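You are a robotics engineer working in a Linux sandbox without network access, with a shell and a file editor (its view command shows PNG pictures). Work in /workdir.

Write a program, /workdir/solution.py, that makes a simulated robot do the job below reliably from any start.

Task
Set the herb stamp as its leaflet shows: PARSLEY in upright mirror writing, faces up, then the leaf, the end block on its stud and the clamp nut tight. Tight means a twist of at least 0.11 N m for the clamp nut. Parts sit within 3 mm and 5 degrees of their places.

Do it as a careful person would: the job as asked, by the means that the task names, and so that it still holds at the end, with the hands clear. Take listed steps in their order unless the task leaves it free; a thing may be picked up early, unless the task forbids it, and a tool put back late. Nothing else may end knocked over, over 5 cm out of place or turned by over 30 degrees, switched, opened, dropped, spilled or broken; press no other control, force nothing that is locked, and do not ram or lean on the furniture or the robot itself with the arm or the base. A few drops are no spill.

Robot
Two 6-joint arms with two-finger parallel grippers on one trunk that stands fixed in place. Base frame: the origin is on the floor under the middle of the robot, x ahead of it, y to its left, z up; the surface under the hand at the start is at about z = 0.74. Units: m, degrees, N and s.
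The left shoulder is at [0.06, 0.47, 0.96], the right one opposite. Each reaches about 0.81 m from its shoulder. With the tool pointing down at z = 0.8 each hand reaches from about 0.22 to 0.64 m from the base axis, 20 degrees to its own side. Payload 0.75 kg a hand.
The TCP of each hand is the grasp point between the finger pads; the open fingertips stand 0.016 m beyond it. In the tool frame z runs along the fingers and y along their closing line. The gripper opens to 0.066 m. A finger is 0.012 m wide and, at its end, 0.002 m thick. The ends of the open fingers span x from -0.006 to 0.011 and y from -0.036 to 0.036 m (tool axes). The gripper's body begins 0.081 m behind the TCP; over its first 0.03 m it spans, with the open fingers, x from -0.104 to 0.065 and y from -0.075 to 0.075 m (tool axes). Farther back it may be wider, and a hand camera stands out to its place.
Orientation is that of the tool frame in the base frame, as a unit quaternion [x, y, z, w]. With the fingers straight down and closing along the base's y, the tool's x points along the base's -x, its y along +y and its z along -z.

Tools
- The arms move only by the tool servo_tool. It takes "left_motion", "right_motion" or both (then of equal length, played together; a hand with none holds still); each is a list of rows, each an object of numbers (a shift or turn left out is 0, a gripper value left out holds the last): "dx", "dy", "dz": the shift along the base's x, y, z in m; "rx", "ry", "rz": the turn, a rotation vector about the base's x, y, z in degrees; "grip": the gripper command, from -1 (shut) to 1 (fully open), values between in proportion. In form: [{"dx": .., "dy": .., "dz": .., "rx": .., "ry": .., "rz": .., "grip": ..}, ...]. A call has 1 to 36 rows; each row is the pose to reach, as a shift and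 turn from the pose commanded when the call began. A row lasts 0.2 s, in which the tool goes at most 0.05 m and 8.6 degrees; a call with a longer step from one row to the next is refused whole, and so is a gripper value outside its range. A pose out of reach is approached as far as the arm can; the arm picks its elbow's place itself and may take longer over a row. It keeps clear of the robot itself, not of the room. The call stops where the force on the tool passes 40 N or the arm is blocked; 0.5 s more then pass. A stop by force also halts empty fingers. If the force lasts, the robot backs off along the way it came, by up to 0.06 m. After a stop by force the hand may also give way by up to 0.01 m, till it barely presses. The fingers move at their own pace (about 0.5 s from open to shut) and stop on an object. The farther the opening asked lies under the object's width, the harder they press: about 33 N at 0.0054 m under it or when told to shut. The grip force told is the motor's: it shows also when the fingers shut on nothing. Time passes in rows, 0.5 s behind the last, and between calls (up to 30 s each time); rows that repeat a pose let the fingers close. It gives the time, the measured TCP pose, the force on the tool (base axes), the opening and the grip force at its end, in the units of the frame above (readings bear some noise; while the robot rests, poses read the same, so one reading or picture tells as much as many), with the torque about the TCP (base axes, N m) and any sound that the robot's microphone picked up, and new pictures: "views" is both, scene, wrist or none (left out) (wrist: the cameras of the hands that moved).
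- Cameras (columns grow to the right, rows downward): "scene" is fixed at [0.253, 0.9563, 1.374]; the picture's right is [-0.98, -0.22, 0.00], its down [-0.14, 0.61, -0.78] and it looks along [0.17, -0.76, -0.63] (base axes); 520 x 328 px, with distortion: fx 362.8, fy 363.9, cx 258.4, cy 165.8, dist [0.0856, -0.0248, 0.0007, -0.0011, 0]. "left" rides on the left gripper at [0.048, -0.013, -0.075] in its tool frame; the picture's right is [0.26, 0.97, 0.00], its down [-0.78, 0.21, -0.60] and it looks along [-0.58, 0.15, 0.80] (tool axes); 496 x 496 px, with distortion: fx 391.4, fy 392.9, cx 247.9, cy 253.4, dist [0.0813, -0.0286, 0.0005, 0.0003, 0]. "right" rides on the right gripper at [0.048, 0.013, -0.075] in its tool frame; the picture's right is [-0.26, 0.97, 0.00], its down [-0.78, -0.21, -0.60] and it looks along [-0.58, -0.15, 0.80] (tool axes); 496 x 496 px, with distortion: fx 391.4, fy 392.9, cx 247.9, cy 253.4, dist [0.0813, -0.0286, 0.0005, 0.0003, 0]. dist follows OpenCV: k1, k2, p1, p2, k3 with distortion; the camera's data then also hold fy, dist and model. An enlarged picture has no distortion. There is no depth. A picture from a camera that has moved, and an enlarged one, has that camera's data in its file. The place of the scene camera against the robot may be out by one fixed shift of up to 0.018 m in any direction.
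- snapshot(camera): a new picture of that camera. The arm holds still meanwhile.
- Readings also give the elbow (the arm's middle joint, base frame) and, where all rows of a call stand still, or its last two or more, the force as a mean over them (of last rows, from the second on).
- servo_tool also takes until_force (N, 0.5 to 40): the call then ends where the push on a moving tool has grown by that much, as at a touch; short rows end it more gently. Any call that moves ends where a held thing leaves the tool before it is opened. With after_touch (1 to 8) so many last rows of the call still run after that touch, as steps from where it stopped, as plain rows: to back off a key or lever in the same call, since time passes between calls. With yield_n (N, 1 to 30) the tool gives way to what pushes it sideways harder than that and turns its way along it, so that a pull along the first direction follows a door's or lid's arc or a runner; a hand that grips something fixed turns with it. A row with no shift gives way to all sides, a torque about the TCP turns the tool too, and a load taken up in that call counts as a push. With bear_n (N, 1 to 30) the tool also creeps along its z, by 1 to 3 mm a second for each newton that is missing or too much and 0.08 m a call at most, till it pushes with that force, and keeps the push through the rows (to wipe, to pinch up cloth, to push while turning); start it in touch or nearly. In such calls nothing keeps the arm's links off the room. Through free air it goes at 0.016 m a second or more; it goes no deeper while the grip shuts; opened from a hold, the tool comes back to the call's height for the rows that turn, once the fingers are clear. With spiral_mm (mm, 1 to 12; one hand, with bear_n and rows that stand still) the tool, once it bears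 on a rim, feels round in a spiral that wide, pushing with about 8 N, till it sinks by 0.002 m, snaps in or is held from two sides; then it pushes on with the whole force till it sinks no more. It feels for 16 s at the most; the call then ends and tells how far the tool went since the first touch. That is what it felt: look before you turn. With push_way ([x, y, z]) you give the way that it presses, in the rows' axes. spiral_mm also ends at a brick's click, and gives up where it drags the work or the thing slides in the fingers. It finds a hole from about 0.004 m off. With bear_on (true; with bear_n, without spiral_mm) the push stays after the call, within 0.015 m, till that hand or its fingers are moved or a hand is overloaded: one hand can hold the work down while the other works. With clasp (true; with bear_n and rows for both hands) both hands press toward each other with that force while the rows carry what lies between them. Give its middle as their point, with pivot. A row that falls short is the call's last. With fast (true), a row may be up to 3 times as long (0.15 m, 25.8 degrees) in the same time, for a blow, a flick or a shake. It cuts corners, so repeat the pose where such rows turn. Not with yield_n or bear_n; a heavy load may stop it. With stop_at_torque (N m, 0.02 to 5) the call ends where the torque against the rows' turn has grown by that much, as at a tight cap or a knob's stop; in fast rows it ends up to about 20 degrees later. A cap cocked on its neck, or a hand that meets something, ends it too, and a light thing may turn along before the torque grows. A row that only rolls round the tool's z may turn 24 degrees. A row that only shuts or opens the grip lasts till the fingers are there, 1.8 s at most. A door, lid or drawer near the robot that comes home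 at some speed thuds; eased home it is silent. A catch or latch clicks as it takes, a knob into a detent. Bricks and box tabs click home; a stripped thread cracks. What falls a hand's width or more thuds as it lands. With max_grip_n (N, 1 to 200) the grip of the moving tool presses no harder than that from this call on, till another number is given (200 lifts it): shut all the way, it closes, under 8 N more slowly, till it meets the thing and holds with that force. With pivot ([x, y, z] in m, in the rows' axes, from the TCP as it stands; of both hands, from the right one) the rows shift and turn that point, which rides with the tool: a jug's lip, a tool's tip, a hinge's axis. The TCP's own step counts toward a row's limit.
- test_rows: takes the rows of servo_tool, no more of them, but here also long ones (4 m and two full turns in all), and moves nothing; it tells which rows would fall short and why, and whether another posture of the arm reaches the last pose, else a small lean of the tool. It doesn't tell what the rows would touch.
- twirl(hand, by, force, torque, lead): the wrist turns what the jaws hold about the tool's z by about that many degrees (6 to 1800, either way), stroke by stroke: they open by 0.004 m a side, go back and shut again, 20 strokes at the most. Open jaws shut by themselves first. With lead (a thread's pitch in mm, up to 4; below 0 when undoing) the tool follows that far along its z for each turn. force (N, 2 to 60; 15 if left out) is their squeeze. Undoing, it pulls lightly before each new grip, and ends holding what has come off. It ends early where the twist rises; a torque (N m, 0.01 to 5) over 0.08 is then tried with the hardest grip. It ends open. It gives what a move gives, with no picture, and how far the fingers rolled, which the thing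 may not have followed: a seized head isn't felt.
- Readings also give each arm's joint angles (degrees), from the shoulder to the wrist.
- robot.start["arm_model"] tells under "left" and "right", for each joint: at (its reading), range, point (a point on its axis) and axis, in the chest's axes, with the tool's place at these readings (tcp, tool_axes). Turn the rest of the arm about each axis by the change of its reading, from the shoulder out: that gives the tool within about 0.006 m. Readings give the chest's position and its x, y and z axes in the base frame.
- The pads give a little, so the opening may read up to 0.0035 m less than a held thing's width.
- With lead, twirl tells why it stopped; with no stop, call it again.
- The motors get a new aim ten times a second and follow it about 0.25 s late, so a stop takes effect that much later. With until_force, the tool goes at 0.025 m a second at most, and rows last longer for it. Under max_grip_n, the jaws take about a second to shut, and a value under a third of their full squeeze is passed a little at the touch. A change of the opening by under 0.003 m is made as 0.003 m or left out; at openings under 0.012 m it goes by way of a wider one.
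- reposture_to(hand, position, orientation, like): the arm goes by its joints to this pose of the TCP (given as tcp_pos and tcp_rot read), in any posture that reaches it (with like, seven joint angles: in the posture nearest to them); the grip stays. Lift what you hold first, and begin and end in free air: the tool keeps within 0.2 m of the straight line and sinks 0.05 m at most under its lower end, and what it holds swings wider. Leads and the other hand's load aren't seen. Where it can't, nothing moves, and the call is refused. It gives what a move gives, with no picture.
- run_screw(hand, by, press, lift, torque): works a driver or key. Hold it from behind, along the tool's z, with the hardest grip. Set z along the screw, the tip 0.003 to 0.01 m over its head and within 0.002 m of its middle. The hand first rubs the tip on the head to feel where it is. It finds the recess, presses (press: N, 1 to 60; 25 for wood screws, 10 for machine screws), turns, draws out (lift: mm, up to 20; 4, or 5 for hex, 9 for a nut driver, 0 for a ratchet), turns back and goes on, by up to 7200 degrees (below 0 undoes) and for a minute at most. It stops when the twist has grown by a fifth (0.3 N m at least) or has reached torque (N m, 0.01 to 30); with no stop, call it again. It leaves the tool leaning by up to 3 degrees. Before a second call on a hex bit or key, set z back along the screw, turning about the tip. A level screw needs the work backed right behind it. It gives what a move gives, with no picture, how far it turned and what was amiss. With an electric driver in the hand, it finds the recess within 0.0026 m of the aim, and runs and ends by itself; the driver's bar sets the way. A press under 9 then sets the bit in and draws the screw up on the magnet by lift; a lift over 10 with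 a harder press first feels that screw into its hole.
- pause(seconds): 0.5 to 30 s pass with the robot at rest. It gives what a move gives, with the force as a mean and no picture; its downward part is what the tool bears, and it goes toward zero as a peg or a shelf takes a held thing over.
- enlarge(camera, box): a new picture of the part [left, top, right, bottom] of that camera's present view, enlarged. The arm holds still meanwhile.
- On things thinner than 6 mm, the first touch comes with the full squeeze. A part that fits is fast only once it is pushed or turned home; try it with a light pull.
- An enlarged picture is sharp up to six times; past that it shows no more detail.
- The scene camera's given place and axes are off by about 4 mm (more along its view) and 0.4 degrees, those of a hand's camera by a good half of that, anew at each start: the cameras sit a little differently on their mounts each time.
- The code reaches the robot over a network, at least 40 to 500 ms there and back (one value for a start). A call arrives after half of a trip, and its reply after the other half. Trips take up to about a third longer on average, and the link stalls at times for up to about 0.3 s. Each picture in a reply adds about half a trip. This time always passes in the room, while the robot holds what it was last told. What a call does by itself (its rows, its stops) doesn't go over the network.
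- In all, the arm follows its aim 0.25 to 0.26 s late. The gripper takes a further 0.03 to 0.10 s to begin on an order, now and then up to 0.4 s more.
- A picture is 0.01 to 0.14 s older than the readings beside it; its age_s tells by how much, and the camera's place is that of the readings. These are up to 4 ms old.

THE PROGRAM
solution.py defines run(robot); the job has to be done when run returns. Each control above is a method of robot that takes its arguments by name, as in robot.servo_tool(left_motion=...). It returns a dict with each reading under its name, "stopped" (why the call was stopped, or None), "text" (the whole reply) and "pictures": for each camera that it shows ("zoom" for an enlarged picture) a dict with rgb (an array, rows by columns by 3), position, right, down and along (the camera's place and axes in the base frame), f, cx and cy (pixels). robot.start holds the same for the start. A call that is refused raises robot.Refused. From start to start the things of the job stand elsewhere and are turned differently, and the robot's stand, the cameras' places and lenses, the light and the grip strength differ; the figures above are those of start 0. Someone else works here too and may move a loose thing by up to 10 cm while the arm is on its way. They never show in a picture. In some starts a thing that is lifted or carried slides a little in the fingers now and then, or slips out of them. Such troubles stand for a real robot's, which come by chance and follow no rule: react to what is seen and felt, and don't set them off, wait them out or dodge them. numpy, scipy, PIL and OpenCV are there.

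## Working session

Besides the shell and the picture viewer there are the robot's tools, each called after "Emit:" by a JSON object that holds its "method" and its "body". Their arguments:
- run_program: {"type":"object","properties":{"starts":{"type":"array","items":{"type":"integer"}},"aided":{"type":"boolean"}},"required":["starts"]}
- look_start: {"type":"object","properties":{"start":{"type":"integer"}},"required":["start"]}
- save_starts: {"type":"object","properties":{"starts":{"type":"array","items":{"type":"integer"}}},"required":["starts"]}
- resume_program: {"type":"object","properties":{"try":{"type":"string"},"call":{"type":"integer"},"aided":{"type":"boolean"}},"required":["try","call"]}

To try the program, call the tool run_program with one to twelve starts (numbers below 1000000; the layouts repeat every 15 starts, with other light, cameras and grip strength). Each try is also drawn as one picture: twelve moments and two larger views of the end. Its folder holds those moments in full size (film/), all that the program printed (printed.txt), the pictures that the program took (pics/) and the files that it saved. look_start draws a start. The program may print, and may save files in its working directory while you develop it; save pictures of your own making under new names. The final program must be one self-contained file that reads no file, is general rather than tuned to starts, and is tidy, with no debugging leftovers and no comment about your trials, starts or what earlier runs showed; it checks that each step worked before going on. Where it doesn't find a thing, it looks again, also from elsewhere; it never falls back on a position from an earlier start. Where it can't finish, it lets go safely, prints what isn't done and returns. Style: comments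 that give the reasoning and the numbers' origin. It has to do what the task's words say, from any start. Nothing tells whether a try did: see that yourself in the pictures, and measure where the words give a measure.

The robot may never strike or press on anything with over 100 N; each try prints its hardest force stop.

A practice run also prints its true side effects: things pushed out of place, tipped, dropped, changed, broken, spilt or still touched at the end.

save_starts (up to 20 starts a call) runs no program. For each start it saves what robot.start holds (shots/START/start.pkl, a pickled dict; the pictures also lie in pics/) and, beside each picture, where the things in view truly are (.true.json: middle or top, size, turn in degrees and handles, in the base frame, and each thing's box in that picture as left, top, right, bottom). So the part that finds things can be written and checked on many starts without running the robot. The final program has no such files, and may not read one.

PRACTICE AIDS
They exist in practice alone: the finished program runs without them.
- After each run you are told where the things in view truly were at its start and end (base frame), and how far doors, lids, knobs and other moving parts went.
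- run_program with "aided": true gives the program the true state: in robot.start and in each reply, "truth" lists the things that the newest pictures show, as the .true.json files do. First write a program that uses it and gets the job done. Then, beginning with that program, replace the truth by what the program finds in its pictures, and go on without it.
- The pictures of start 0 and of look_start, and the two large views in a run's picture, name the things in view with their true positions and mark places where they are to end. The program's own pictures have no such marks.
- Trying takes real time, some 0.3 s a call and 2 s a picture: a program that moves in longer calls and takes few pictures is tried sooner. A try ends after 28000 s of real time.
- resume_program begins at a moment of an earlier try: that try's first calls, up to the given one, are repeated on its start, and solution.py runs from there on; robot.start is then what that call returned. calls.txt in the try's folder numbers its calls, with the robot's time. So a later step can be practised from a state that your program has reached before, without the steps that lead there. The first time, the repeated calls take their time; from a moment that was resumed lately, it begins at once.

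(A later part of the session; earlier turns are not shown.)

```bash
cd /workdir && ls && wc -l src/* && cat src/70_bench*
```

```text
build.py
dev
pics
runs
shots
snap
solution.py
src
start0
tmp
    87 src/10_geometry.py
   102 src/20_view.py
   170 src/30_fit.py
   148 src/40_shapes.py
   202 src/45_find.py
   213 src/50_arm.py
   179 src/60_hand.py
    56 src/65_calibrate.py
   330 src/70_bench.py
   276 src/80_plan.py
   487 src/90_job.py
  2250 total


# ---------------------------------------------------------------------------------------------
# What lies where on the table
# ---------------------------------------------------------------------------------------------

# A thing is looked for face up, on another of its sides, or propped against something.
STANDING, FALLEN, LEANING = range(3)


class Thing:
    """A thing and where it was last seen. level is the height that it stands on, and its doubt."""

    def __init__(self, shape, level=(TABLE, 0.5)):
        self.shape, self.name, self.level, self.pose = shape, shape.name, level, None
        # Its pose in the finished stamp, in the holder's axes, and how far it has stayed short of that.
        self.corners, self.seat, self.short = corners(shape.low, shape.high), None, 0.0
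        # A fallen block's glyph can't be read, so it is followed as a bare block.
        self.model, self.lost, self.in_place = shape, True, False

    def seen_at(self, fit):
        self.model, self.lost, pose = fit.shape, False, fit.pose
        if isinstance(fit.shape, Nut):
            pose = frame(turn(swing(EZ, pose[:3, 2])), pose[:3, 3])
        self.pose = settled(fit.shape, pose)

    @property
    def upright(self):
        return self.pose[2, 2] > 0.9

    @property
    def plumb(self):
        return self.pose[2, 2] > 0.99

    @property
    def middle(self):
        return middle_of(self.shape, self.pose)

    def box(self, margin=0.0):
        return apply(self.pose, corners(self.shape.low - margin, self.shape.high + margin))


class Floor:
    """Where the table is bare but for the known things: it is grey and has no sharp edges."""
    grid = Grid((200, -620), (880, 740), 0.5)

    def __init__(self, views, things):
        votes, voters = 0, 1e-6
        for view in views:
            hidden = np.zeros(self.grid.xy.shape[:2], np.float32)
            for thing in things:
                if view.shows(thing.box()).any():
                    paint(hidden, self.grid.cells(view.on_level(view.project(thing.box(7)), TABLE)), 1)
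            light = view.map("light")
            marked = np.abs(blur(light, 1.0) - blur(light, 3.0)) > 0.035
            marked |= np.abs(view.map("r-g")) + np.abs(view.map("g-b")) > 0.3
            marked = cv2.dilate((marked * cv2.erode(view.clear, disc(8))).astype(np.float32), disc(4))
            bare = (self.grid.lay(view, marked, TABLE) < 0.2) | (hidden > 0)
            weight = cv2.erode(shown_on(view, self.grid, TABLE), disc(4)) * (1 - 0.99 * hidden)
            votes, voters = votes + weight * bare, voters + weight
        # Smooth patches within a thing's outline are cut off from the table by that outline.
        bare = cv2.morphologyEx((votes / voters > 0.4).astype(np.uint8), cv2.MORPH_OPEN, disc(3))
        self.bare = np.zeros_like(bare)
        self.bare[tuple(max(blobs(bare), key=len).T[::-1])] = 1
        # Specks are streaks in the table's surface, or shadows.
        for pixels in blobs(1 - self.bare):
            if len(pixels) < 450 * self.grid.scale ** 2:
                self.bare[tuple(pixels.T[::-1])] = 1

    def heights(self, things):
        """How high each cell is built over. The board is the highest of the unnamed low things."""
        heights = (1 - self.bare.astype(np.float32)) * 14
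        for thing in sorted(things, key=lambda thing: thing.box()[:, 2].max()):
            paint(heights, self.grid.cells(thing.box()), thing.box()[:, 2].max() - TABLE)
        return heights

    def room(self, things):
        """How far each cell is from anything on the table."""
        free = (self.heights(things) == 0).astype(np.uint8)
        return cv2.distanceTransform(free, cv2.DIST_L2, 5) / self.grid.scale


def tilted(shape, pose, tilt):
    middle = middle_of(shape, pose)
    return frame(turn(tilt), middle) @ shift(*-middle) @ pose


def settled(shape, pose):
    """The pose, set level about its middle if the thing rests on a face, as it mostly does."""
    axis = np.argmax(np.abs(pose[2, :3]))
    tilt = swing(pose[:3, axis] * np.sign(pose[2, axis]), EZ)
    return pose if np.linalg.norm(tilt) > 10 and shape is not HOLDER else tilted(shape, pose, tilt)


def colour_merit(view, shape, pose):
    """Whether the shape covers the right stuff. A fallen block must also have no glyph on top,
    and stand out from what it lies on, as the letter board's pockets are of its size and colour."""
    box = apply(pose, corners(shape.low + 3, shape.high - 3))
    shares = np.array(list(itertools.product((0.05, 1), repeat=4)))
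    top = view.project(shares @ box[np.argsort(box[:, 2])[4:]] / shares.sum(1, keepdims=True) + 3 * EZ)
    stuff = view.map(shape.stuff)
    merit = ramp(sample(stuff, np.vstack([top, view.project(box)])).mean(), 0.15, 0.4)
    if shape is not BARE_BLOCK:
        return merit
    ring = view.project(apply(pose, corners(shape.low - 4, shape.high + 4)))
    ring = cv2.convexHull(ring.astype(np.float32))[:, 0]
    lighter = np.median(sample(view.map("light"), top)) - np.median(sample(view.map("light"), ring))
    stands_out = max(ramp(sample(stuff, ring).mean(), 0.8, 0.5), ramp(lighter, 0.1, 0.3))
    return merit * stands_out * ramp(sample(view.map("red"), top).mean(), 0.2, 0.08)


def with_face_at_red_end(view, pose):
    """Of a lying block's two ends, the face is at the one that shows red, else at the hidden one."""
    def redness(pose):
        relief = Grid((-6, -8), (6, 8), 1.0).points(Block.body + Block.relief - 0.5).reshape(-1, 3)
        hidden = behind_box(relief, apply(inverse(pose), view.eye), Block.low, (*Block.high[:2], Block.body))
        return (sample(view.map("red"), view.project(apply(pose, relief[~hidden]))) - 0.1).sum()

    up = pose[2, :3]
    return max(pose, pose @ shift(z=Block.body / 2) @ frame(turn(180 * up)) @ shift(z=-Block.body / 2), key=redness)


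def right_way_round(view, fit, screens=(), margin=0.0):
    """The holder, the end block, the leaf and the S look much the same when turned end for end.
    The fit is turned so if the evidence for that is greater by the margin."""
    if fit.shape.name not in ("holder", "end block", "leaf", "S"):
        return fit
    other = fit_shape(close_up(view, fit.shape, fit.pose), fit.shape, fit.pose @ frame(turn(180 * EZ)),
                      (2, 2, 2, 1, 1, 2), reach=3.0, screens=screens)
    gain = sum(other.evidence[k] - fit.evidence[k] for k in (GLYPH, HOLE, STUD))
    if isinstance(fit.shape, Block):
        gain += 5 * (face_likeness(view, fit.shape, other.pose) - face_likeness(view, fit.shape, fit.pose))
    return other if gain > margin else fit


class Bench:
    """The things of the job, the look-alikes near them, and how to tell each in a view."""
    # The blocks on the letter board stand in pockets, about 8 mm above the table.
    in_pockets = ("T", "F", "V", "B")
    good_merit = 0.68

    def __init__(self):
        self.reader = FaceReader()
        self.blocks = {name: Thing(block, (TABLE + 8, 4.0) if name in self.in_pockets else (TABLE, 0.5))
                       for name, block in BLOCKS.items()}
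        self.holder, self.end_block, self.nut = Thing(HOLDER), Thing(END_BLOCK), Thing(NUT)
        self.parts = [self.blocks[name] for name in (*"PARSLEY", "leaf")] + [self.end_block, self.nut]
        self.thumb_nuts, self.floor = [], None
        # Where each part belongs, in the holder's axes. The blocks close up from the far end.
        for k, block in enumerate(self.parts[:8]):
            block.seat = shift(HOLDER.channel_x1 - (2 * k + 1) * Block.high[0], 0, HOLDER.floor)
        self.end_block.seat = shift(HOLDER.stud_x - END_BLOCK.hole_x, 0, HOLDER.floor)
        self.nut.seat = shift(HOLDER.stud_x, 0, HOLDER.floor + END_BLOCK.high[2])

    def known(self, *but):
        things = [*self.blocks.values(), self.holder, self.end_block, self.nut, *self.thumb_nuts]
        return [thing for thing in things if thing.pose is not None and thing not in but]

    def standing(self, view):
        if view.blocks is None:
            view.blocks = [fit for fit in self.reader.standing_blocks(view) if fit.merit > 0.88]
        return view.blocks

    def sightings(self, view, thing, near, radius, posture):
        """Fits of what may be the thing within radius of near, each with a merit from 0 to 1."""
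        shape, taken = thing.shape, [other.middle for other in self.thumb_nuts]
        if shape is HOLDER and posture != STANDING:
            return []
        if shape is HOLDER and self.parts[0].in_place:
            return self.filled_holders(view)
        if isinstance(shape, Block) and posture == STANDING:
            return [fit for fit in self.standing(view) if fit.shape is shape]
        if isinstance(shape, Block):
            taken += [middle_of(fit.shape, fit.pose) for fit in self.standing(view)]
            taken += [other.middle for other in self.known(thing, self.holder) if not other.lost]
            shape, ups = BARE_BLOCK, [EX, EY, -EZ]
        else:
            ups = [EZ] * (posture != FALLEN) + [EY] * (posture != STANDING and shape is END_BLOCK)
        poses = [pose for up in ups
                 for pose in search(view, shape, resting(shape, up), near, radius, 2 if posture == LEANING else 5, taken)]
        if shape is NUT and self.end_block.in_place and posture != FALLEN:
            poses += [self.holder.pose @ shift(z=z) @ thing.seat for z in (3, 10)]
        if posture == LEANING:
            tilts = [turn(EZ * yaw) @ (angle, 0, 0) for angle in (13, 27) for yaw in range(0, 360, 60)]
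            poses = [tilted(shape, pose, tilt) for pose in poses for tilt in tilts]
        return [fit for pose in poses if (fit := self.examine(view, shape, pose)).merit > self.good_merit]

    def filled_holders(self, view):
        """A holder with blocks in it no longer looks like one, but they tell where it is."""
        found = []
        for fit in self.standing(view):
            block = self.blocks[fit.shape.name]
            if block.in_place:
                pose = settled(HOLDER, fit.pose @ inverse(block.seat))
                found.append(track(view, HOLDER, pose, (6, 6, 3, 1, 1, 4), 8, self.screens(self.holder, pose)))
                found[-1].merit = found[-1].support * ramp(found[-1].seen, 0.1, 0.3)
        return found

    def examine(self, view, shape, pose):
        """Fits a shape that the search has proposed, and judges it."""
        patch, far = close_up(view, shape, pose), np.linalg.norm(pose[:3, 3] - view.eye)
        slack = (0.1 * far,) * 3 + (2, 2, 10)
        fit = fit_shape(patch, shape, pose, slack, reach=5.0 + 2.0 * (far < 200))
        if fit.support > 0.4:
            fit = right_way_round(view, fit)
        # A thing of another size comes out at a wrong height, by a share of its distance.
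        fit.raised = (middle_of(shape, fit.pose) - middle_of(shape, pose))[2] / far
        fit.merit = (fit.support * colour_merit(patch, shape, fit.pose) * ramp(fit.seen, 0.3, 0.55)
                     * ramp(fit.raised, 0.25, 0.12) * ramp(fit.raised, -0.09, -0.05))
        if shape is BARE_BLOCK and abs(pose[2, 2]) < 0.5:
            fit.pose = with_face_at_red_end(patch, fit.pose)
        elif shape is BARE_BLOCK:
            # A block seldom comes to stand on its glyph, and a lying one looks much like that.
            fit.merit *= 0.88
        return fit

    def find(self, thing, views, near, radius, postures=(STANDING, FALLEN)):
        """Sets the thing's pose from the best sighting in the views, and tells if there was one."""
        for posture in postures:
            groups = []
            for view in views:
                for fit in self.sightings(view, thing, near, radius, posture):
                    fit.view = view
                    group = next((g for g in groups if flat_distance(g[0].pose[:3, 3], fit.pose[:3, 3]) < 28), None)
                    groups.append([fit]) if group is None else group.append(fit)
            groups = [(self.weigh(thing, group), group) for group in groups]
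            weight, group = max(groups, key=lambda pair: pair[0], default=(0, None))
            if weight > self.good_merit:
                self.note(thing, max(group, key=lambda fit: fit.merit * (1 + fit.seen)))
                return True
        return False

    def weigh(self, thing, group):
        weight = max(fit.merit for fit in group) + 0.03 * (len({fit.view for fit in group}) - 1)
        if thing is self.nut:
            # The thumb nuts are wider and taller, so they seem 3 to 9 % nearer than they are.
            weight -= 0.2 * ramp(np.median([fit.raised for fit in group]), 0.02, 0.08)
        return weight

    def note(self, thing, fit):
        thing.seen_at(fit)
        for part in self.parts:
            if part.in_place:
                part.pose = self.holder.pose @ part.seat

    def at_holder(self, thing, margin):
        """Whether some of the thing is over the holder, or within the margin of it."""
        if thing is self.holder or thing.pose is None or self.holder.pose is None:
            return False
        spots = apply(inverse(self.holder.pose), np.vstack([thing.box(), thing.middle]))
        return (np.abs(spots[:, :2]) < HOLDER.high[:2] + margin).all(1).any()

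    def screens(self, thing, holder_pose=None):
        """What may hide some of the holder, or of a thing close to it."""
        if thing is not self.holder and not self.at_holder(thing, 25):
            return []
        pose = self.holder.pose if holder_pose is None else holder_pose
        others = [part for part in self.parts if part is not thing and not part.lost and self.at_holder(part, 0)]
        return ([(part.shape, pose @ part.seat if part.in_place else part.pose) for part in others]
                + [(Wall(side), pose) for side in (1, -1) if thing is not self.holder])

    def follow(self, view, thing, radius, screens=()):
        """Brings the pose of a thing up to date that is expected within radius of where it was."""
        screens = [*screens, *self.screens(thing)]
        fit = track(view, thing.model, thing.pose, (radius, radius, radius / 2, 1, 1, radius / 2), radius, screens)
        if fit.support > 0.5 and not (thing is self.holder and self.parts[0].in_place):
            fit = right_way_round(view, fit, screens, 0.15)
        if thing.model is BARE_BLOCK:
            # From close by, it may turn out to rest on another side than it seemed to.
            others = self.sightings(view, thing, thing.middle, radius + 8, FALLEN)
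            fit = max([other for other in others if other.merit > fit.support + 0.1],
                      key=lambda other: other.merit, default=fit)
        if fit.borne_out:
            self.note(thing, fit)
            return True
        return self.find(thing, [view], thing.middle, 120) or self.find(thing, [view], thing.middle, 20, (LEANING,))

    def error(self, view, part, radius, screens=()):
        """The part's pose in the axes of its seat, or None if the view doesn't show it there."""
        seat = self.holder.pose @ part.seat
        slack = (0.5, 0.5, 3, 0.5, 0.5, 0.5) if part is self.nut else (radius, radius, 0.3, 0.5, 0.5, 3)
        fit = track(view, part.shape, seat, slack, radius + 1, [*screens, *self.screens(part)])
        # In the row, little of a block's outline shows, but its glyph does.
        there = (face_likeness(view, part.shape, fit.pose, screens) > 0.7 if isinstance(part.shape, Block)
                 else fit.borne_out)
        return inverse(seat) @ fit.pose if there else None

    def sits(self, view, part):
        """Whether the view shows the part in its place. The channel itself keeps a part's turn
        within 4 degrees, and the nut can be off only by its height. Along the row the picture
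        may be 2.5 mm out, but the end block fits only if the gaps add up to under 3 mm."""
        if (error := self.error(view, part, 3)) is None:
            return False
        x, y, z = error[:3, 3]
        part.short = -x
        return -4.5 < x < 2.5 and max(abs(y), z) < 2.3 and abs(heading(error[:3, 0])) < 6

    def follow_row(self, view, radius, screens):
        """From over the channel the holder's ends are hidden, so its place along its length is
        taken from the last block in sight. Tells whether that block is there."""
        for block in self.parts[7::-1]:
            if block.in_place and (seen_edges(view, block.shape, block.pose, 1.0, screens)[0][:, 9] == GLYPH).sum() > 35:
                if (error := self.error(view, block, radius, screens)) is None:
                    return False
                gaps = max(block.short - self.parts[0].short, 0)
                self.note(self.holder, Fit(HOLDER, self.holder.pose @ shift(x=error[0, 3] + gaps)))
                break
        return True

    def over_stud(self, nut):
        place = apply(inverse(self.holder.pose), nut.pose[:3, 3])
        return flat_distance(place, nut.seat[:3, 3]) < 8 and HOLDER.rim < place[2] < HOLDER.stud_top + 1

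    def on_stud(self, nut):
        return self.over_stud(nut) and nut.plumb

    def covered(self, part):
        """Whether another part lies on it."""
        return any(flat_distance(other.middle, part.middle) < 25 and other.middle[2] > part.middle[2] + 10
                   for other in self.parts if not other.lost)

    def stray(self, due):
        """A part, other than the one that is due, that lies in the holder or so close to it that
        the fingers would meet it. Those that were set last come out first."""
        return next((part for part in self.parts[::-1]
                     if part is not due and not part.in_place and self.at_holder(part, 8)), None)

    def note_thumb_nut(self, pose):
        self.thumb_nuts.append(Thing(THUMB_NUT))
        self.thumb_nuts[-1].seen_at(Fit(THUMB_NUT, shift(*pose[:2, 3], TABLE)))
```

```bash
cd /workdir && cat src/90_job*
```

```text
# ---------------------------------------------------------------------------------------------
# Looking about, and handling things
# ---------------------------------------------------------------------------------------------

class Worker:
    def __init__(self, robot):
        self.hands = [Hand(robot, side) for side in ("left", "right")]
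        self.bench, self.calibration = Bench(), Calibration(self.hands)
        self.planner = Planner(self.bench, self.hands)

    def park(self, hand):
        """Takes the hand out of the other's way and out of its sight."""
        place = tool((260, np.sign(hand.shoulder[1]) * 600, HIGH), 0)
        if np.linalg.norm(hand.pose[:3, 3] - place[:3, 3]) > 40:
            hand.travel(place)

    def travel(self, hand, target, opening=None):
        for other in self.hands:
            if other is not hand:
                self.park(other)
        hand.travel(target, opening)

    def look_over(self, near, radius, height, hands=None):
        """Pictures that together show the table within radius of that point."""
        shots = []
        for hand, pose in self.planner.lookouts(near, radius, height, hands or self.hands):
            self.travel(hand, pose, FULL_OPENING)
            shots.append((hand, hand.shoot()))
        return shots

    def calibrate(self, shots):
        for hand, shot in shots:
            view = hand.develop(shot)
            for fit in self.bench.standing(view):
                self.calibration.add(view, fit, self.bench.blocks[fit.shape.name])
        if shots and self.calibration.sightings:
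            self.calibration.solve()

    def more_landmarks(self, hand):
        """A hand that has seen too few blocks to know its tilt also looks at the nearest ones."""
        places = sorted(self.calibration.places.values(), key=lambda place: flat_distance(place, hand.shoulder))
        if not places or np.diag(hand.offset_doubt)[3:5].max() < 0.9 ** 2:
            return []
        return self.look_over(np.mean(places[:4], axis=0), 190, HIGH, [hand])

    def survey(self, height):
        """Finds everything on the table. The first time, it also calibrates cameras and arms."""
        bench, shots = self.bench, self.look_over(MIDDLE, WHOLE, height)
        if bench.floor is None:
            for hand in self.hands:
                hand.calibrate_camera([shot for taker, shot in shots if taker is hand])
            self.calibrate(shots)
            for hand in self.hands:
                self.calibrate(self.more_landmarks(hand))
        views = [hand.develop(shot) for hand, shot in shots]
        for name in bench.in_pockets:
            bench.find(bench.blocks[name], views, MIDDLE, WHOLE, (STANDING,))
        loose = [thing for thing in (bench.holder, *bench.parts) if not thing.in_place]
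        # All that stands is found first, so that none of it is taken for something fallen.
        loose = [thing for thing in loose if not bench.find(thing, views, MIDDLE, WHOLE, (STANDING,))]
        for thing in loose:
            thing.lost = True
        # Fallen blocks look alike, so one that was seen lying keeps its name while it lies there.
        for thing in loose:
            if thing.pose is not None and not thing.upright:
                bench.find(thing, views, thing.middle, 30, (FALLEN,))
        for thing in loose:
            # Much can pass for a fallen thing, so one is believed only as far off as it can have tumbled.
            if thing.lost:
                bench.find(thing, views, *((MIDDLE, WHOLE) if thing.pose is None else (thing.middle, 280)), (FALLEN,))
        bench.floor = Floor(views, bench.known())

    def seek(self, thing):
        """Looks for a thing round where it was, and then all over the table."""
        print("Looking for the", thing.name)
        views, postures = [], (STANDING, FALLEN)
        for radius, height in ((130, HIGH - 25), (200, HIGH)) * (thing.pose is not None):
            views += [hand.develop(shot) for hand, shot in self.look_over(thing.middle, radius, height)]
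            if self.bench.find(thing, views, thing.middle, radius, postures):
                return
            postures = (STANDING, FALLEN, LEANING)
        for height in (HIGH - 25, HIGH + 15):
            self.survey(height)
            if not thing.lost:
                return
        raise Defeat(f"the {thing.name} is nowhere to be seen")

    def watch(self, hand, thing, radius, view=None):
        """Looks at the thing from where the hand is."""
        view = view or hand.look()
        if not self.bench.follow(view, thing, radius, hand.screens):
            thing.lost = True
            raise Trouble(f"the {thing.name} is not where it was")

    def watch_again(self, hand, thing, radius, view=None):
        """The same, for a move that was planned on the thing's being within radius of its place."""
        before = thing.pose
        self.watch(hand, thing, radius, view)
        if np.linalg.norm(apply(before, thing.corners) - thing.box(), axis=1).max() > 2 * radius:
            raise Trouble(f"the {thing.name} lies otherwise than it seemed to")

    def take(self, thing, grasp):
        hand = grasp.hand
        self.planner.failed.append(grasp.pose(thing))
        self.travel(hand, backed(grasp.pose(thing), HOVER), grasp.opening)
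        self.watch_again(hand, thing, 12)
        hand.go(backed(grasp.pose(thing), 30), grasp.pose(thing), pace=12)
        self.watch_again(hand, thing, 5)
        hand.close_in(grasp.pose(thing), (6 if thing.shape is HOLDER else 1.6, 2.5, 2.0))
        hand.shut()
        give = grasp.width - hand.opening
        if not -3.0 < give < 3.8:
            raise Trouble(f"the fingers missed the {thing.name}")
        if isinstance(thing.shape, Block):
            hand.give = give
        # Across its flutes, the clamp nut is up to 0.9 mm narrower; a thumb nut is 2 mm wider than it.
        if thing.shape is NUT and give < hand.give - 0.7 and not self.bench.at_holder(thing, 8):
            self.bench.note_thumb_nut(thing.pose)
            thing.lost = True
            raise Trouble("that was a thumb nut")
        self.planner.failed.pop()
        # The fingers have turned the thing square and pushed it into the middle.
        place = apply(inverse(hand.pose), thing.pose[:3, 3]) * (1, 0, 1) + grasp.hold[:3, 3] * EY
        hand.held, hand.hold, hand.grasp = thing, frame(grasp.hold[:3, :3], place), grasp

    def look_at_held(self, hand):
        """Measures how the thing sits in the fingers, where it may have slid by some millimetres.
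        If the picture doesn't tell, the last measure stands."""
        thing, view = hand.held, hand.look()
        if hand.empty:
            raise Trouble(f"the {thing.name} has slipped out")
        axes = np.kron(np.eye(2), hand.pose[:3, :3])
        slack = axes @ np.diag(np.square([4, 0.7, 4, 0.7, 5, 0.7])) @ axes.T
        fit = track(view, thing.model, hand.pose @ hand.hold, slack, 8)
        if fit.borne_out:
            hand.hold = inverse(hand.pose) @ fit.pose
        return view

    def let_go(self, hand):
        """The arm is first aimed at where it is, so that it doesn't spring on as the fingers open."""
        hand.move(hand.pose)
        thing, hand.held = hand.held, None
        thing.pose = settled(thing.shape, hand.pose @ hand.hold)
        hand.back_off(hand.grasp.opening)

    def put_down(self, hand, place):
        thing, planned = hand.held, place @ inverse(hand.hold)
        self.travel(hand, hand.raised(planned))
        self.look_at_held(hand)
        place = standing_at(thing.shape, planned @ hand.hold, middle_of(thing.shape, place)[:2])
        # The arm's height is known to within 8 mm. The lowest thing that can be in the way is 12 mm high.
        hand.go(shift(z=-3) @ place @ inverse(hand.hold), pace=10)
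        if (hand.pose @ hand.hold)[2, 3] - place[2, 3] > 10:
            self.planner.taken.append(place[:2, 3])
            raise Trouble(f"something lies where the {thing.name} was to go")
        self.let_go(hand)
        if thing.model is BARE_BLOCK:
            # Only now can its glyph be read, and that from above.
            thing.lost = True
        else:
            self.watch(hand, thing, 8)


# ---------------------------------------------------------------------------------------------
# The job
# ---------------------------------------------------------------------------------------------

class Job(Worker):
    # The nut's strokes use the last joint's range, but for 10 degrees at each end.
    stroke_end = JOINT_HIGH[5] - 10
    # The twist aimed at, and the least that will do: the task's 0.11 N m and the reading's noise.
    full_twist, least_twist = 0.22, 0.13

    def __init__(self, robot):
        super().__init__(robot)
        self.setter, self.checked = None, False

    def awkward(self, hand):
        return awkwardness(hand, self.bench.holder.pose[:2, 3], heading(self.bench.holder.pose[:3, 0]))

    def choose_setter(self):
        """The hand that does the setting is the one for which the least has to be moved."""
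        def toil(hand):
            drag = self.planner.dragging(hand)[0] if self.awkward(hand) > 0 else 0
            return 0.4 * drag + 100 * sum(beyond_reach(hand, part.middle[:2]) > 25 for part in self.bench.parts)
        self.setter = min(self.hands, key=toil)

    def ferry(self, thing, keep_off=()):
        """Brings a part to a free spot, upright and turned so that the setter can take it."""
        grasp, end = self.planner.ferrying(thing, self.setter, keep_off)
        if grasp is None:
            raise Defeat(f"the {thing.name} is out of reach")
        self.checked &= not self.bench.at_holder(thing, 8)
        self.take(thing, grasp)
        self.put_down(grasp.hand, end @ grasp.hold)

    def bring_holder(self):
        """The holder is too heavy to lift at arm's length, so it is drawn over the table."""
        holder, (_, grasp, path, in_the_way) = self.bench.holder, self.planner.dragging(self.setter)
        if grasp is None:
            raise Defeat("the holder is out of reach")
        for part in in_the_way:
            self.ferry(part, [apply(pose, (x, 0, 0))[:2] for pose in path for x in range(-100, 101, 20)])
        self.take(holder, grasp)
        hand, rise = grasp.hand, shift(z=holder.pose[2, 3] - path[0][2, 3] + 0.5)
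        self.checked = False
        hand.go(*[rise @ pose @ inverse(hand.hold) for pose in path[2::2]], pace=10)
        self.let_go(hand)
        self.watch(hand, holder, 12)

    def inspect(self):
        """Looks over the stamp. A part that isn't seen in its place is looked at from elsewhere."""
        hand, bench, views = self.setter, self.bench, []
        # A covered part can't be seen, and is kept where it was seen before.
        doubtful = [part for part in bench.parts if part.in_place and not bench.covered(part)]
        for x, radius in ((-55, 12), (-100, 5), (20, 5)):
            lookout = bench.holder.pose @ tool((x, 0, 105), 0)
            if hand.spare(lookout) > 1.5:
                self.travel(hand, lookout, FULL_OPENING)
                views.append(hand.look())
                self.watch(hand, bench.holder, radius, views[-1])
                doubtful = [part for part in doubtful if not bench.sits(views[-1], part)]
                if not doubtful:
                    break
        self.checked = True
        if doubtful:
            # Whatever was set after it has to come out again.
            for part in bench.parts[bench.parts.index(doubtful[0]):]:
                part.in_place = False
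            for part in doubtful:
                part.lost = not any(bench.follow(view, part, 8) for view in views)
            raise Trouble(f"the {doubtful[0].name} is not in its place")

    # --- Putting parts in. Poses are the held part's, in the holder's axes. ---

    def hold_at(self, *places, **options):
        hand = self.setter
        hand.go(*[self.bench.holder.pose @ place @ inverse(hand.hold) for place in places], **options)
        return self.held_at()

    def held_at(self):
        return (inverse(self.bench.holder.pose) @ self.setter.pose @ self.setter.hold)[:3, 3]

    def watch_holder(self, radius):
        """Part and holder are measured in the same picture, so the arm's errors drop out."""
        hand, bench = self.setter, self.bench
        view = self.look_at_held(hand)
        self.watch_again(hand, bench.holder, radius, view)
        if isinstance(hand.held.shape, Block) and not bench.follow_row(view, radius, hand.screens):
            raise Trouble("the row is not where it was")

    def line_up(self, place, tolerance):
        """Carries the held part over the holder and lowers it to that pose."""
        hand, holder = self.setter, self.bench.holder
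        self.travel(hand, hand.raised(holder.pose @ place @ inverse(hand.hold)))
        self.watch_holder(8)
        if angle_between(hand.hold[:3, 2], -EZ) > (6 if hand.held.shape is NUT else 14):
            raise Trouble(f"the {hand.held.name} has turned in the fingers")
        self.hold_at(place, pace=12)
        self.watch_holder(3)
        hand.close_in(holder.pose @ place @ inverse(hand.hold), tolerance)

    def set_block(self, block):
        """The channel leaves 0.4 mm a side, less than the arm is sure of. So the block goes in
        aslant: its low edge first, then sideways against the wall, then upright. That is done
        7 mm short of its place; it is then slid up against the row."""
        def place(x, y, z, roll=0):
            return block.seat @ frame(turn(EX * roll), (x, y, z))

        depth = HOLDER.rim - HOLDER.floor
        self.line_up(place(-7, 1.8, depth + 4, 9), (2.5, 1.2, 2.0))
        for sweep in (2.0, 4.0):
            self.hold_at(place(-7, 1.8, depth + 2, 9), place(-7, 1.8, depth - 1.8, 9), pace=3, touching=True)
            self.hold_at(place(-7, -sweep, depth - 2.5, 9), place(-7, -sweep, 3, 4), place(-7, 0, 0.5),
                         pace=2, touching=True)
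            self.look_at_held(self.setter)
            if self.held_at()[2] < HOLDER.floor + depth / 2:
                break
        else:
            raise Trouble(f"the {block.name} stays on the rim")
        # Across its own line the arm pushes with only 0.35 N per mm, and a wall's rub holds the
        # block back. So it is wagged, and aimed ever farther till it has closed up the row.
        short = np.inf
        for beyond in (2, 4, 7, 11, 15):
            wag = [place(beyond, y, 2) for y in (1, -1, 0)]
            before, short = short, block.seat[0, 3] - self.hold_at(*wag, pace=2, touching=True)[0]
            if short < 0.2 or before - 0.3 < short < 1:
                break
        # A pressed row is a spring, which would throw the block over as the fingers open.
        self.hold_at(*[place(0, y, 0.5) for y in (0.7, -0.7, 0)], pace=2, touching=True)

    def set_on_stud(self, part):
        """The hole leaves under a millimetre. If the part lands on the stud's top, it is rubbed
        round on it in growing circles, pressed by the arm's springiness, till it sinks."""
        entry = shift(*part.seat[:2, 3], HOLDER.stud_top)
        self.line_up(shift(z=3) @ entry, (0.8, 0.8, 2.0))
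        pressed = shift(z=-4.5) @ entry
        for radius in (0, 1.0, 1.6, 2.4, 3.2):
            circle = [shift(*turn(EZ * angle) @ (radius, 0, 0)) @ pressed for angle in range(0, 361, 45) if radius]
            miss = self.hold_at(*circle, pressed, pace=0.9 if radius else 2, touching=True) - entry[:3, 3]
            # The nut sinks 3 mm before its thread begins.
            if miss[2] < -1.8:
                return
            pressed = shift(*np.clip(-miss[:2], -2.5, 2.5)) @ pressed
        raise Trouble(f"the {part.name} doesn't go on the stud")

    def set_end_block(self, part):
        """It is let down till the fingertips meet the rim; the stud guides it the rest of the way."""
        self.set_on_stud(part)
        for twists in ((0,), (2, -2, 0), (4, -4, 0)):
            places = [shift(z=2.5) @ part.seat @ frame(turn(EZ * twist)) for twist in twists]
            if self.hold_at(*places, pace=3, touching=True)[2] < HOLDER.rim - 1:
                return
        # The row may be too long, so its last block is set and pushed up once more.
        self.bench.blocks["leaf"].in_place = False
        raise Trouble("the end block stays on the rim")

    def set_part(self, part, grasp):
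        hand = self.setter
        self.take(part, grasp)
        self.checked = False
        if part.shape is NUT:
            # It is round, so it can go on with the camera looking along the holder.
            hand.hold[:3, :3] = DOWN
            self.set_on_stud(part)
            # The rubbing has left the joints strained, and the hand would creep up or down.
            hand.go(shift(z=-1) @ hand.pose)
            part.pose, hand.held = shift(*apply(hand.pose, hand.hold[:3, 3])), None
            self.tighten()
            return
        (self.set_end_block if part.shape is END_BLOCK else self.set_block)(part)
        self.let_go(hand)
        part.in_place = True

    # --- The nut ---

    def grip_nut(self):
        """Takes the nut on its stud in line with the last joint, the fingertips 5 mm over the end block."""
        hand, nut, holder = self.setter, self.bench.nut, self.bench.holder
        self.watch(hand, nut, 5)
        if not self.bench.on_stud(nut):
            raise Trouble("the clamp nut is off its stud")
        # Each stroke drags the holder a little, and the nut tells by how much.
        drag = (nut.pose - holder.pose @ nut.seat)[:2, 3]
        self.bench.note(holder, Fit(HOLDER, shift(*drag) @ holder.pose))
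        height = (holder.pose @ nut.seat)[2, 3] + 5 + TIP_NEAR[2]
        target = tool((*nut.pose[:2, 3], height), yaw_of(hand.pose)) @ shift(x=-1)
        hand.close_in(target, (1.3, 2.0, 1.8))
        hand.shut()
        if hand.opening < 2 * NUT.radius - 5:
            raise Trouble("the fingers missed the clamp nut")

    def tighten(self):
        """Runs the nut down, which takes 6.4 turns. The fingers open only a little between the
        strokes, so that they pass the leaf."""
        hand, nut, opening, idle = self.setter, self.bench.nut, 2 * NUT.radius + 12, []
        for _ in range(16):
            # A stroke brings it down by 1.1 mm, and its height is seen to about 2 mm. Near its seat
            # the stop is set finer, as a weak grip slips round the flutes at 0.15 N m.
            near_seat = (inverse(self.bench.holder.pose @ nut.seat) @ nut.pose)[2, 3] < 3.5
            if not hand.roll(self.stroke_end, sink=2.0, stop_at_torque=0.1 if near_seat else 0.15):
                idle.append(hand.twist)
            elif not near_seat:
                # It binds before it is down, so it is undone by that stroke.
                hand.roll(-self.stroke_end, sink=-2.0)
            elif self.twist_home(np.median(idle or [0.06])):
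                hand.back_off(opening)
                nut.in_place = True
                return
            hand.grip(opening)
            hand.roll(-self.stroke_end, sink=-2.0)
            self.grip_nut()
        raise Trouble("the clamp nut doesn't come tight")

    def twist_home(self, idle):
        """After a stop the wrist turns back a little, so the last twist is made in small steps and
        measured. idle is the reading that the joint's own friction gives."""
        hand, twists = self.setter, [0.0, 0.0]
        for step in range(24):
            roll = hand.backward(hand.command)[5] + 1.5
            if roll > JOINT_HIGH[5] or hand.roll(roll) or hand.empty:
                break
            twists.append(hand.twist - idle)
            # One reading may be off by 0.04 N m, so three are averaged. The aim comes down step by
            # step, as a weak grip gets no further: it slips over a flute, which jerks the nut back.
            twist = np.mean(twists[-3:])
            if twist > max(self.full_twist - 0.015 * step, self.least_twist) and twists[-1] > self.least_twist:
                print(f"The clamp nut took a twist of {twist:.2f} N m")
                return True
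        return False

    def tighten_again(self):
        hand = self.setter
        self.travel(hand, backed(tool(self.bench.nut.middle, heading(self.bench.holder.pose[:3, 0])), HOVER),
                    2 * NUT.radius + 12)
        self.watch(hand, self.bench.nut, 8)
        hand.go(tool(self.bench.nut.middle + 14 * EZ, yaw_of(hand.pose)), pace=12)
        self.checked = False
        self.grip_nut()
        self.tighten()

    # --- The whole ---

    def step(self):
        """Does the next thing that is to be done, and tells whether there was any."""
        bench = self.bench
        lost = next((thing for thing in (bench.holder, *bench.parts) if thing.lost), None)
        part = next((part for part in bench.parts if not part.in_place), None)
        if lost:
            self.seek(lost)
        elif self.setter is None:
            self.choose_setter()
        elif self.awkward(self.setter) > (10 if part is bench.parts[0] else 30):
            self.bring_holder()
        elif not self.checked:
            self.inspect()
        elif part is None:
            return False
        elif bench.on_stud(bench.nut):
            if part is not bench.nut:
                raise Defeat(f"the nut is on, but the {part.name} is not in its place")
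            self.tighten_again()
        elif stray := bench.stray(part):
            self.ferry(stray)
        elif grasp := self.planner.setting_grasp(part, self.setter):
            self.set_part(part, grasp)
        else:
            self.ferry(part)
        return True

    def recover(self):
        """Empties the hands and takes them up from the table."""
        self.checked = False
        for hand in self.hands:
            thing = hand.held
            if thing and hand.empty:
                thing.pose, thing.lost, hand.held = hand.pose @ hand.hold, True, None
            elif thing is self.bench.holder:
                self.let_go(hand)
                thing.lost = True
            elif thing:
                end = self.planner.ferrying(thing, self.setter, held=hand.grasp)[1]
                self.put_down(hand, thing.pose if end is None else end @ hand.grasp.hold)
            if apply(hand.pose, TIP_FAR)[2] < CARRY - 15:
                hand.back_off(min(max(hand.opening, 24) + 14, FULL_OPENING))

    def work(self):
        """Without mishaps the job takes about 35 steps."""
        troubles = 0
        for _ in range(100):
            try:
                if troubles:
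                    self.recover()
                if self.bench.floor is None:
                    self.survey(HIGH)
                elif not self.step():
                    return
                troubles = 0
            except Trouble as trouble:
                print("Trouble:", trouble)
                troubles += 1
                if troubles > 7 or sum(hand.bumps for hand in self.hands) > 4:
                    raise Defeat(str(trouble)) from trouble
        raise Defeat("too much went wrong")

    def withdraw(self):
        for _ in range(3):
            try:
                self.recover()
                for hand in self.hands:
                    self.park(hand)
                return
            except Trouble as trouble:
                print("Trouble:", trouble)


def run(robot):
    job = Job(robot)
    try:
        job.work()
        print("The stamp is set and the clamp nut is tight.")
    except Defeat as defeat:
        print(f"Not done, as {defeat}. Still to be set:",
              ", ".join(part.name for part in job.bench.parts if not part.in_place))
    job.withdraw()
```

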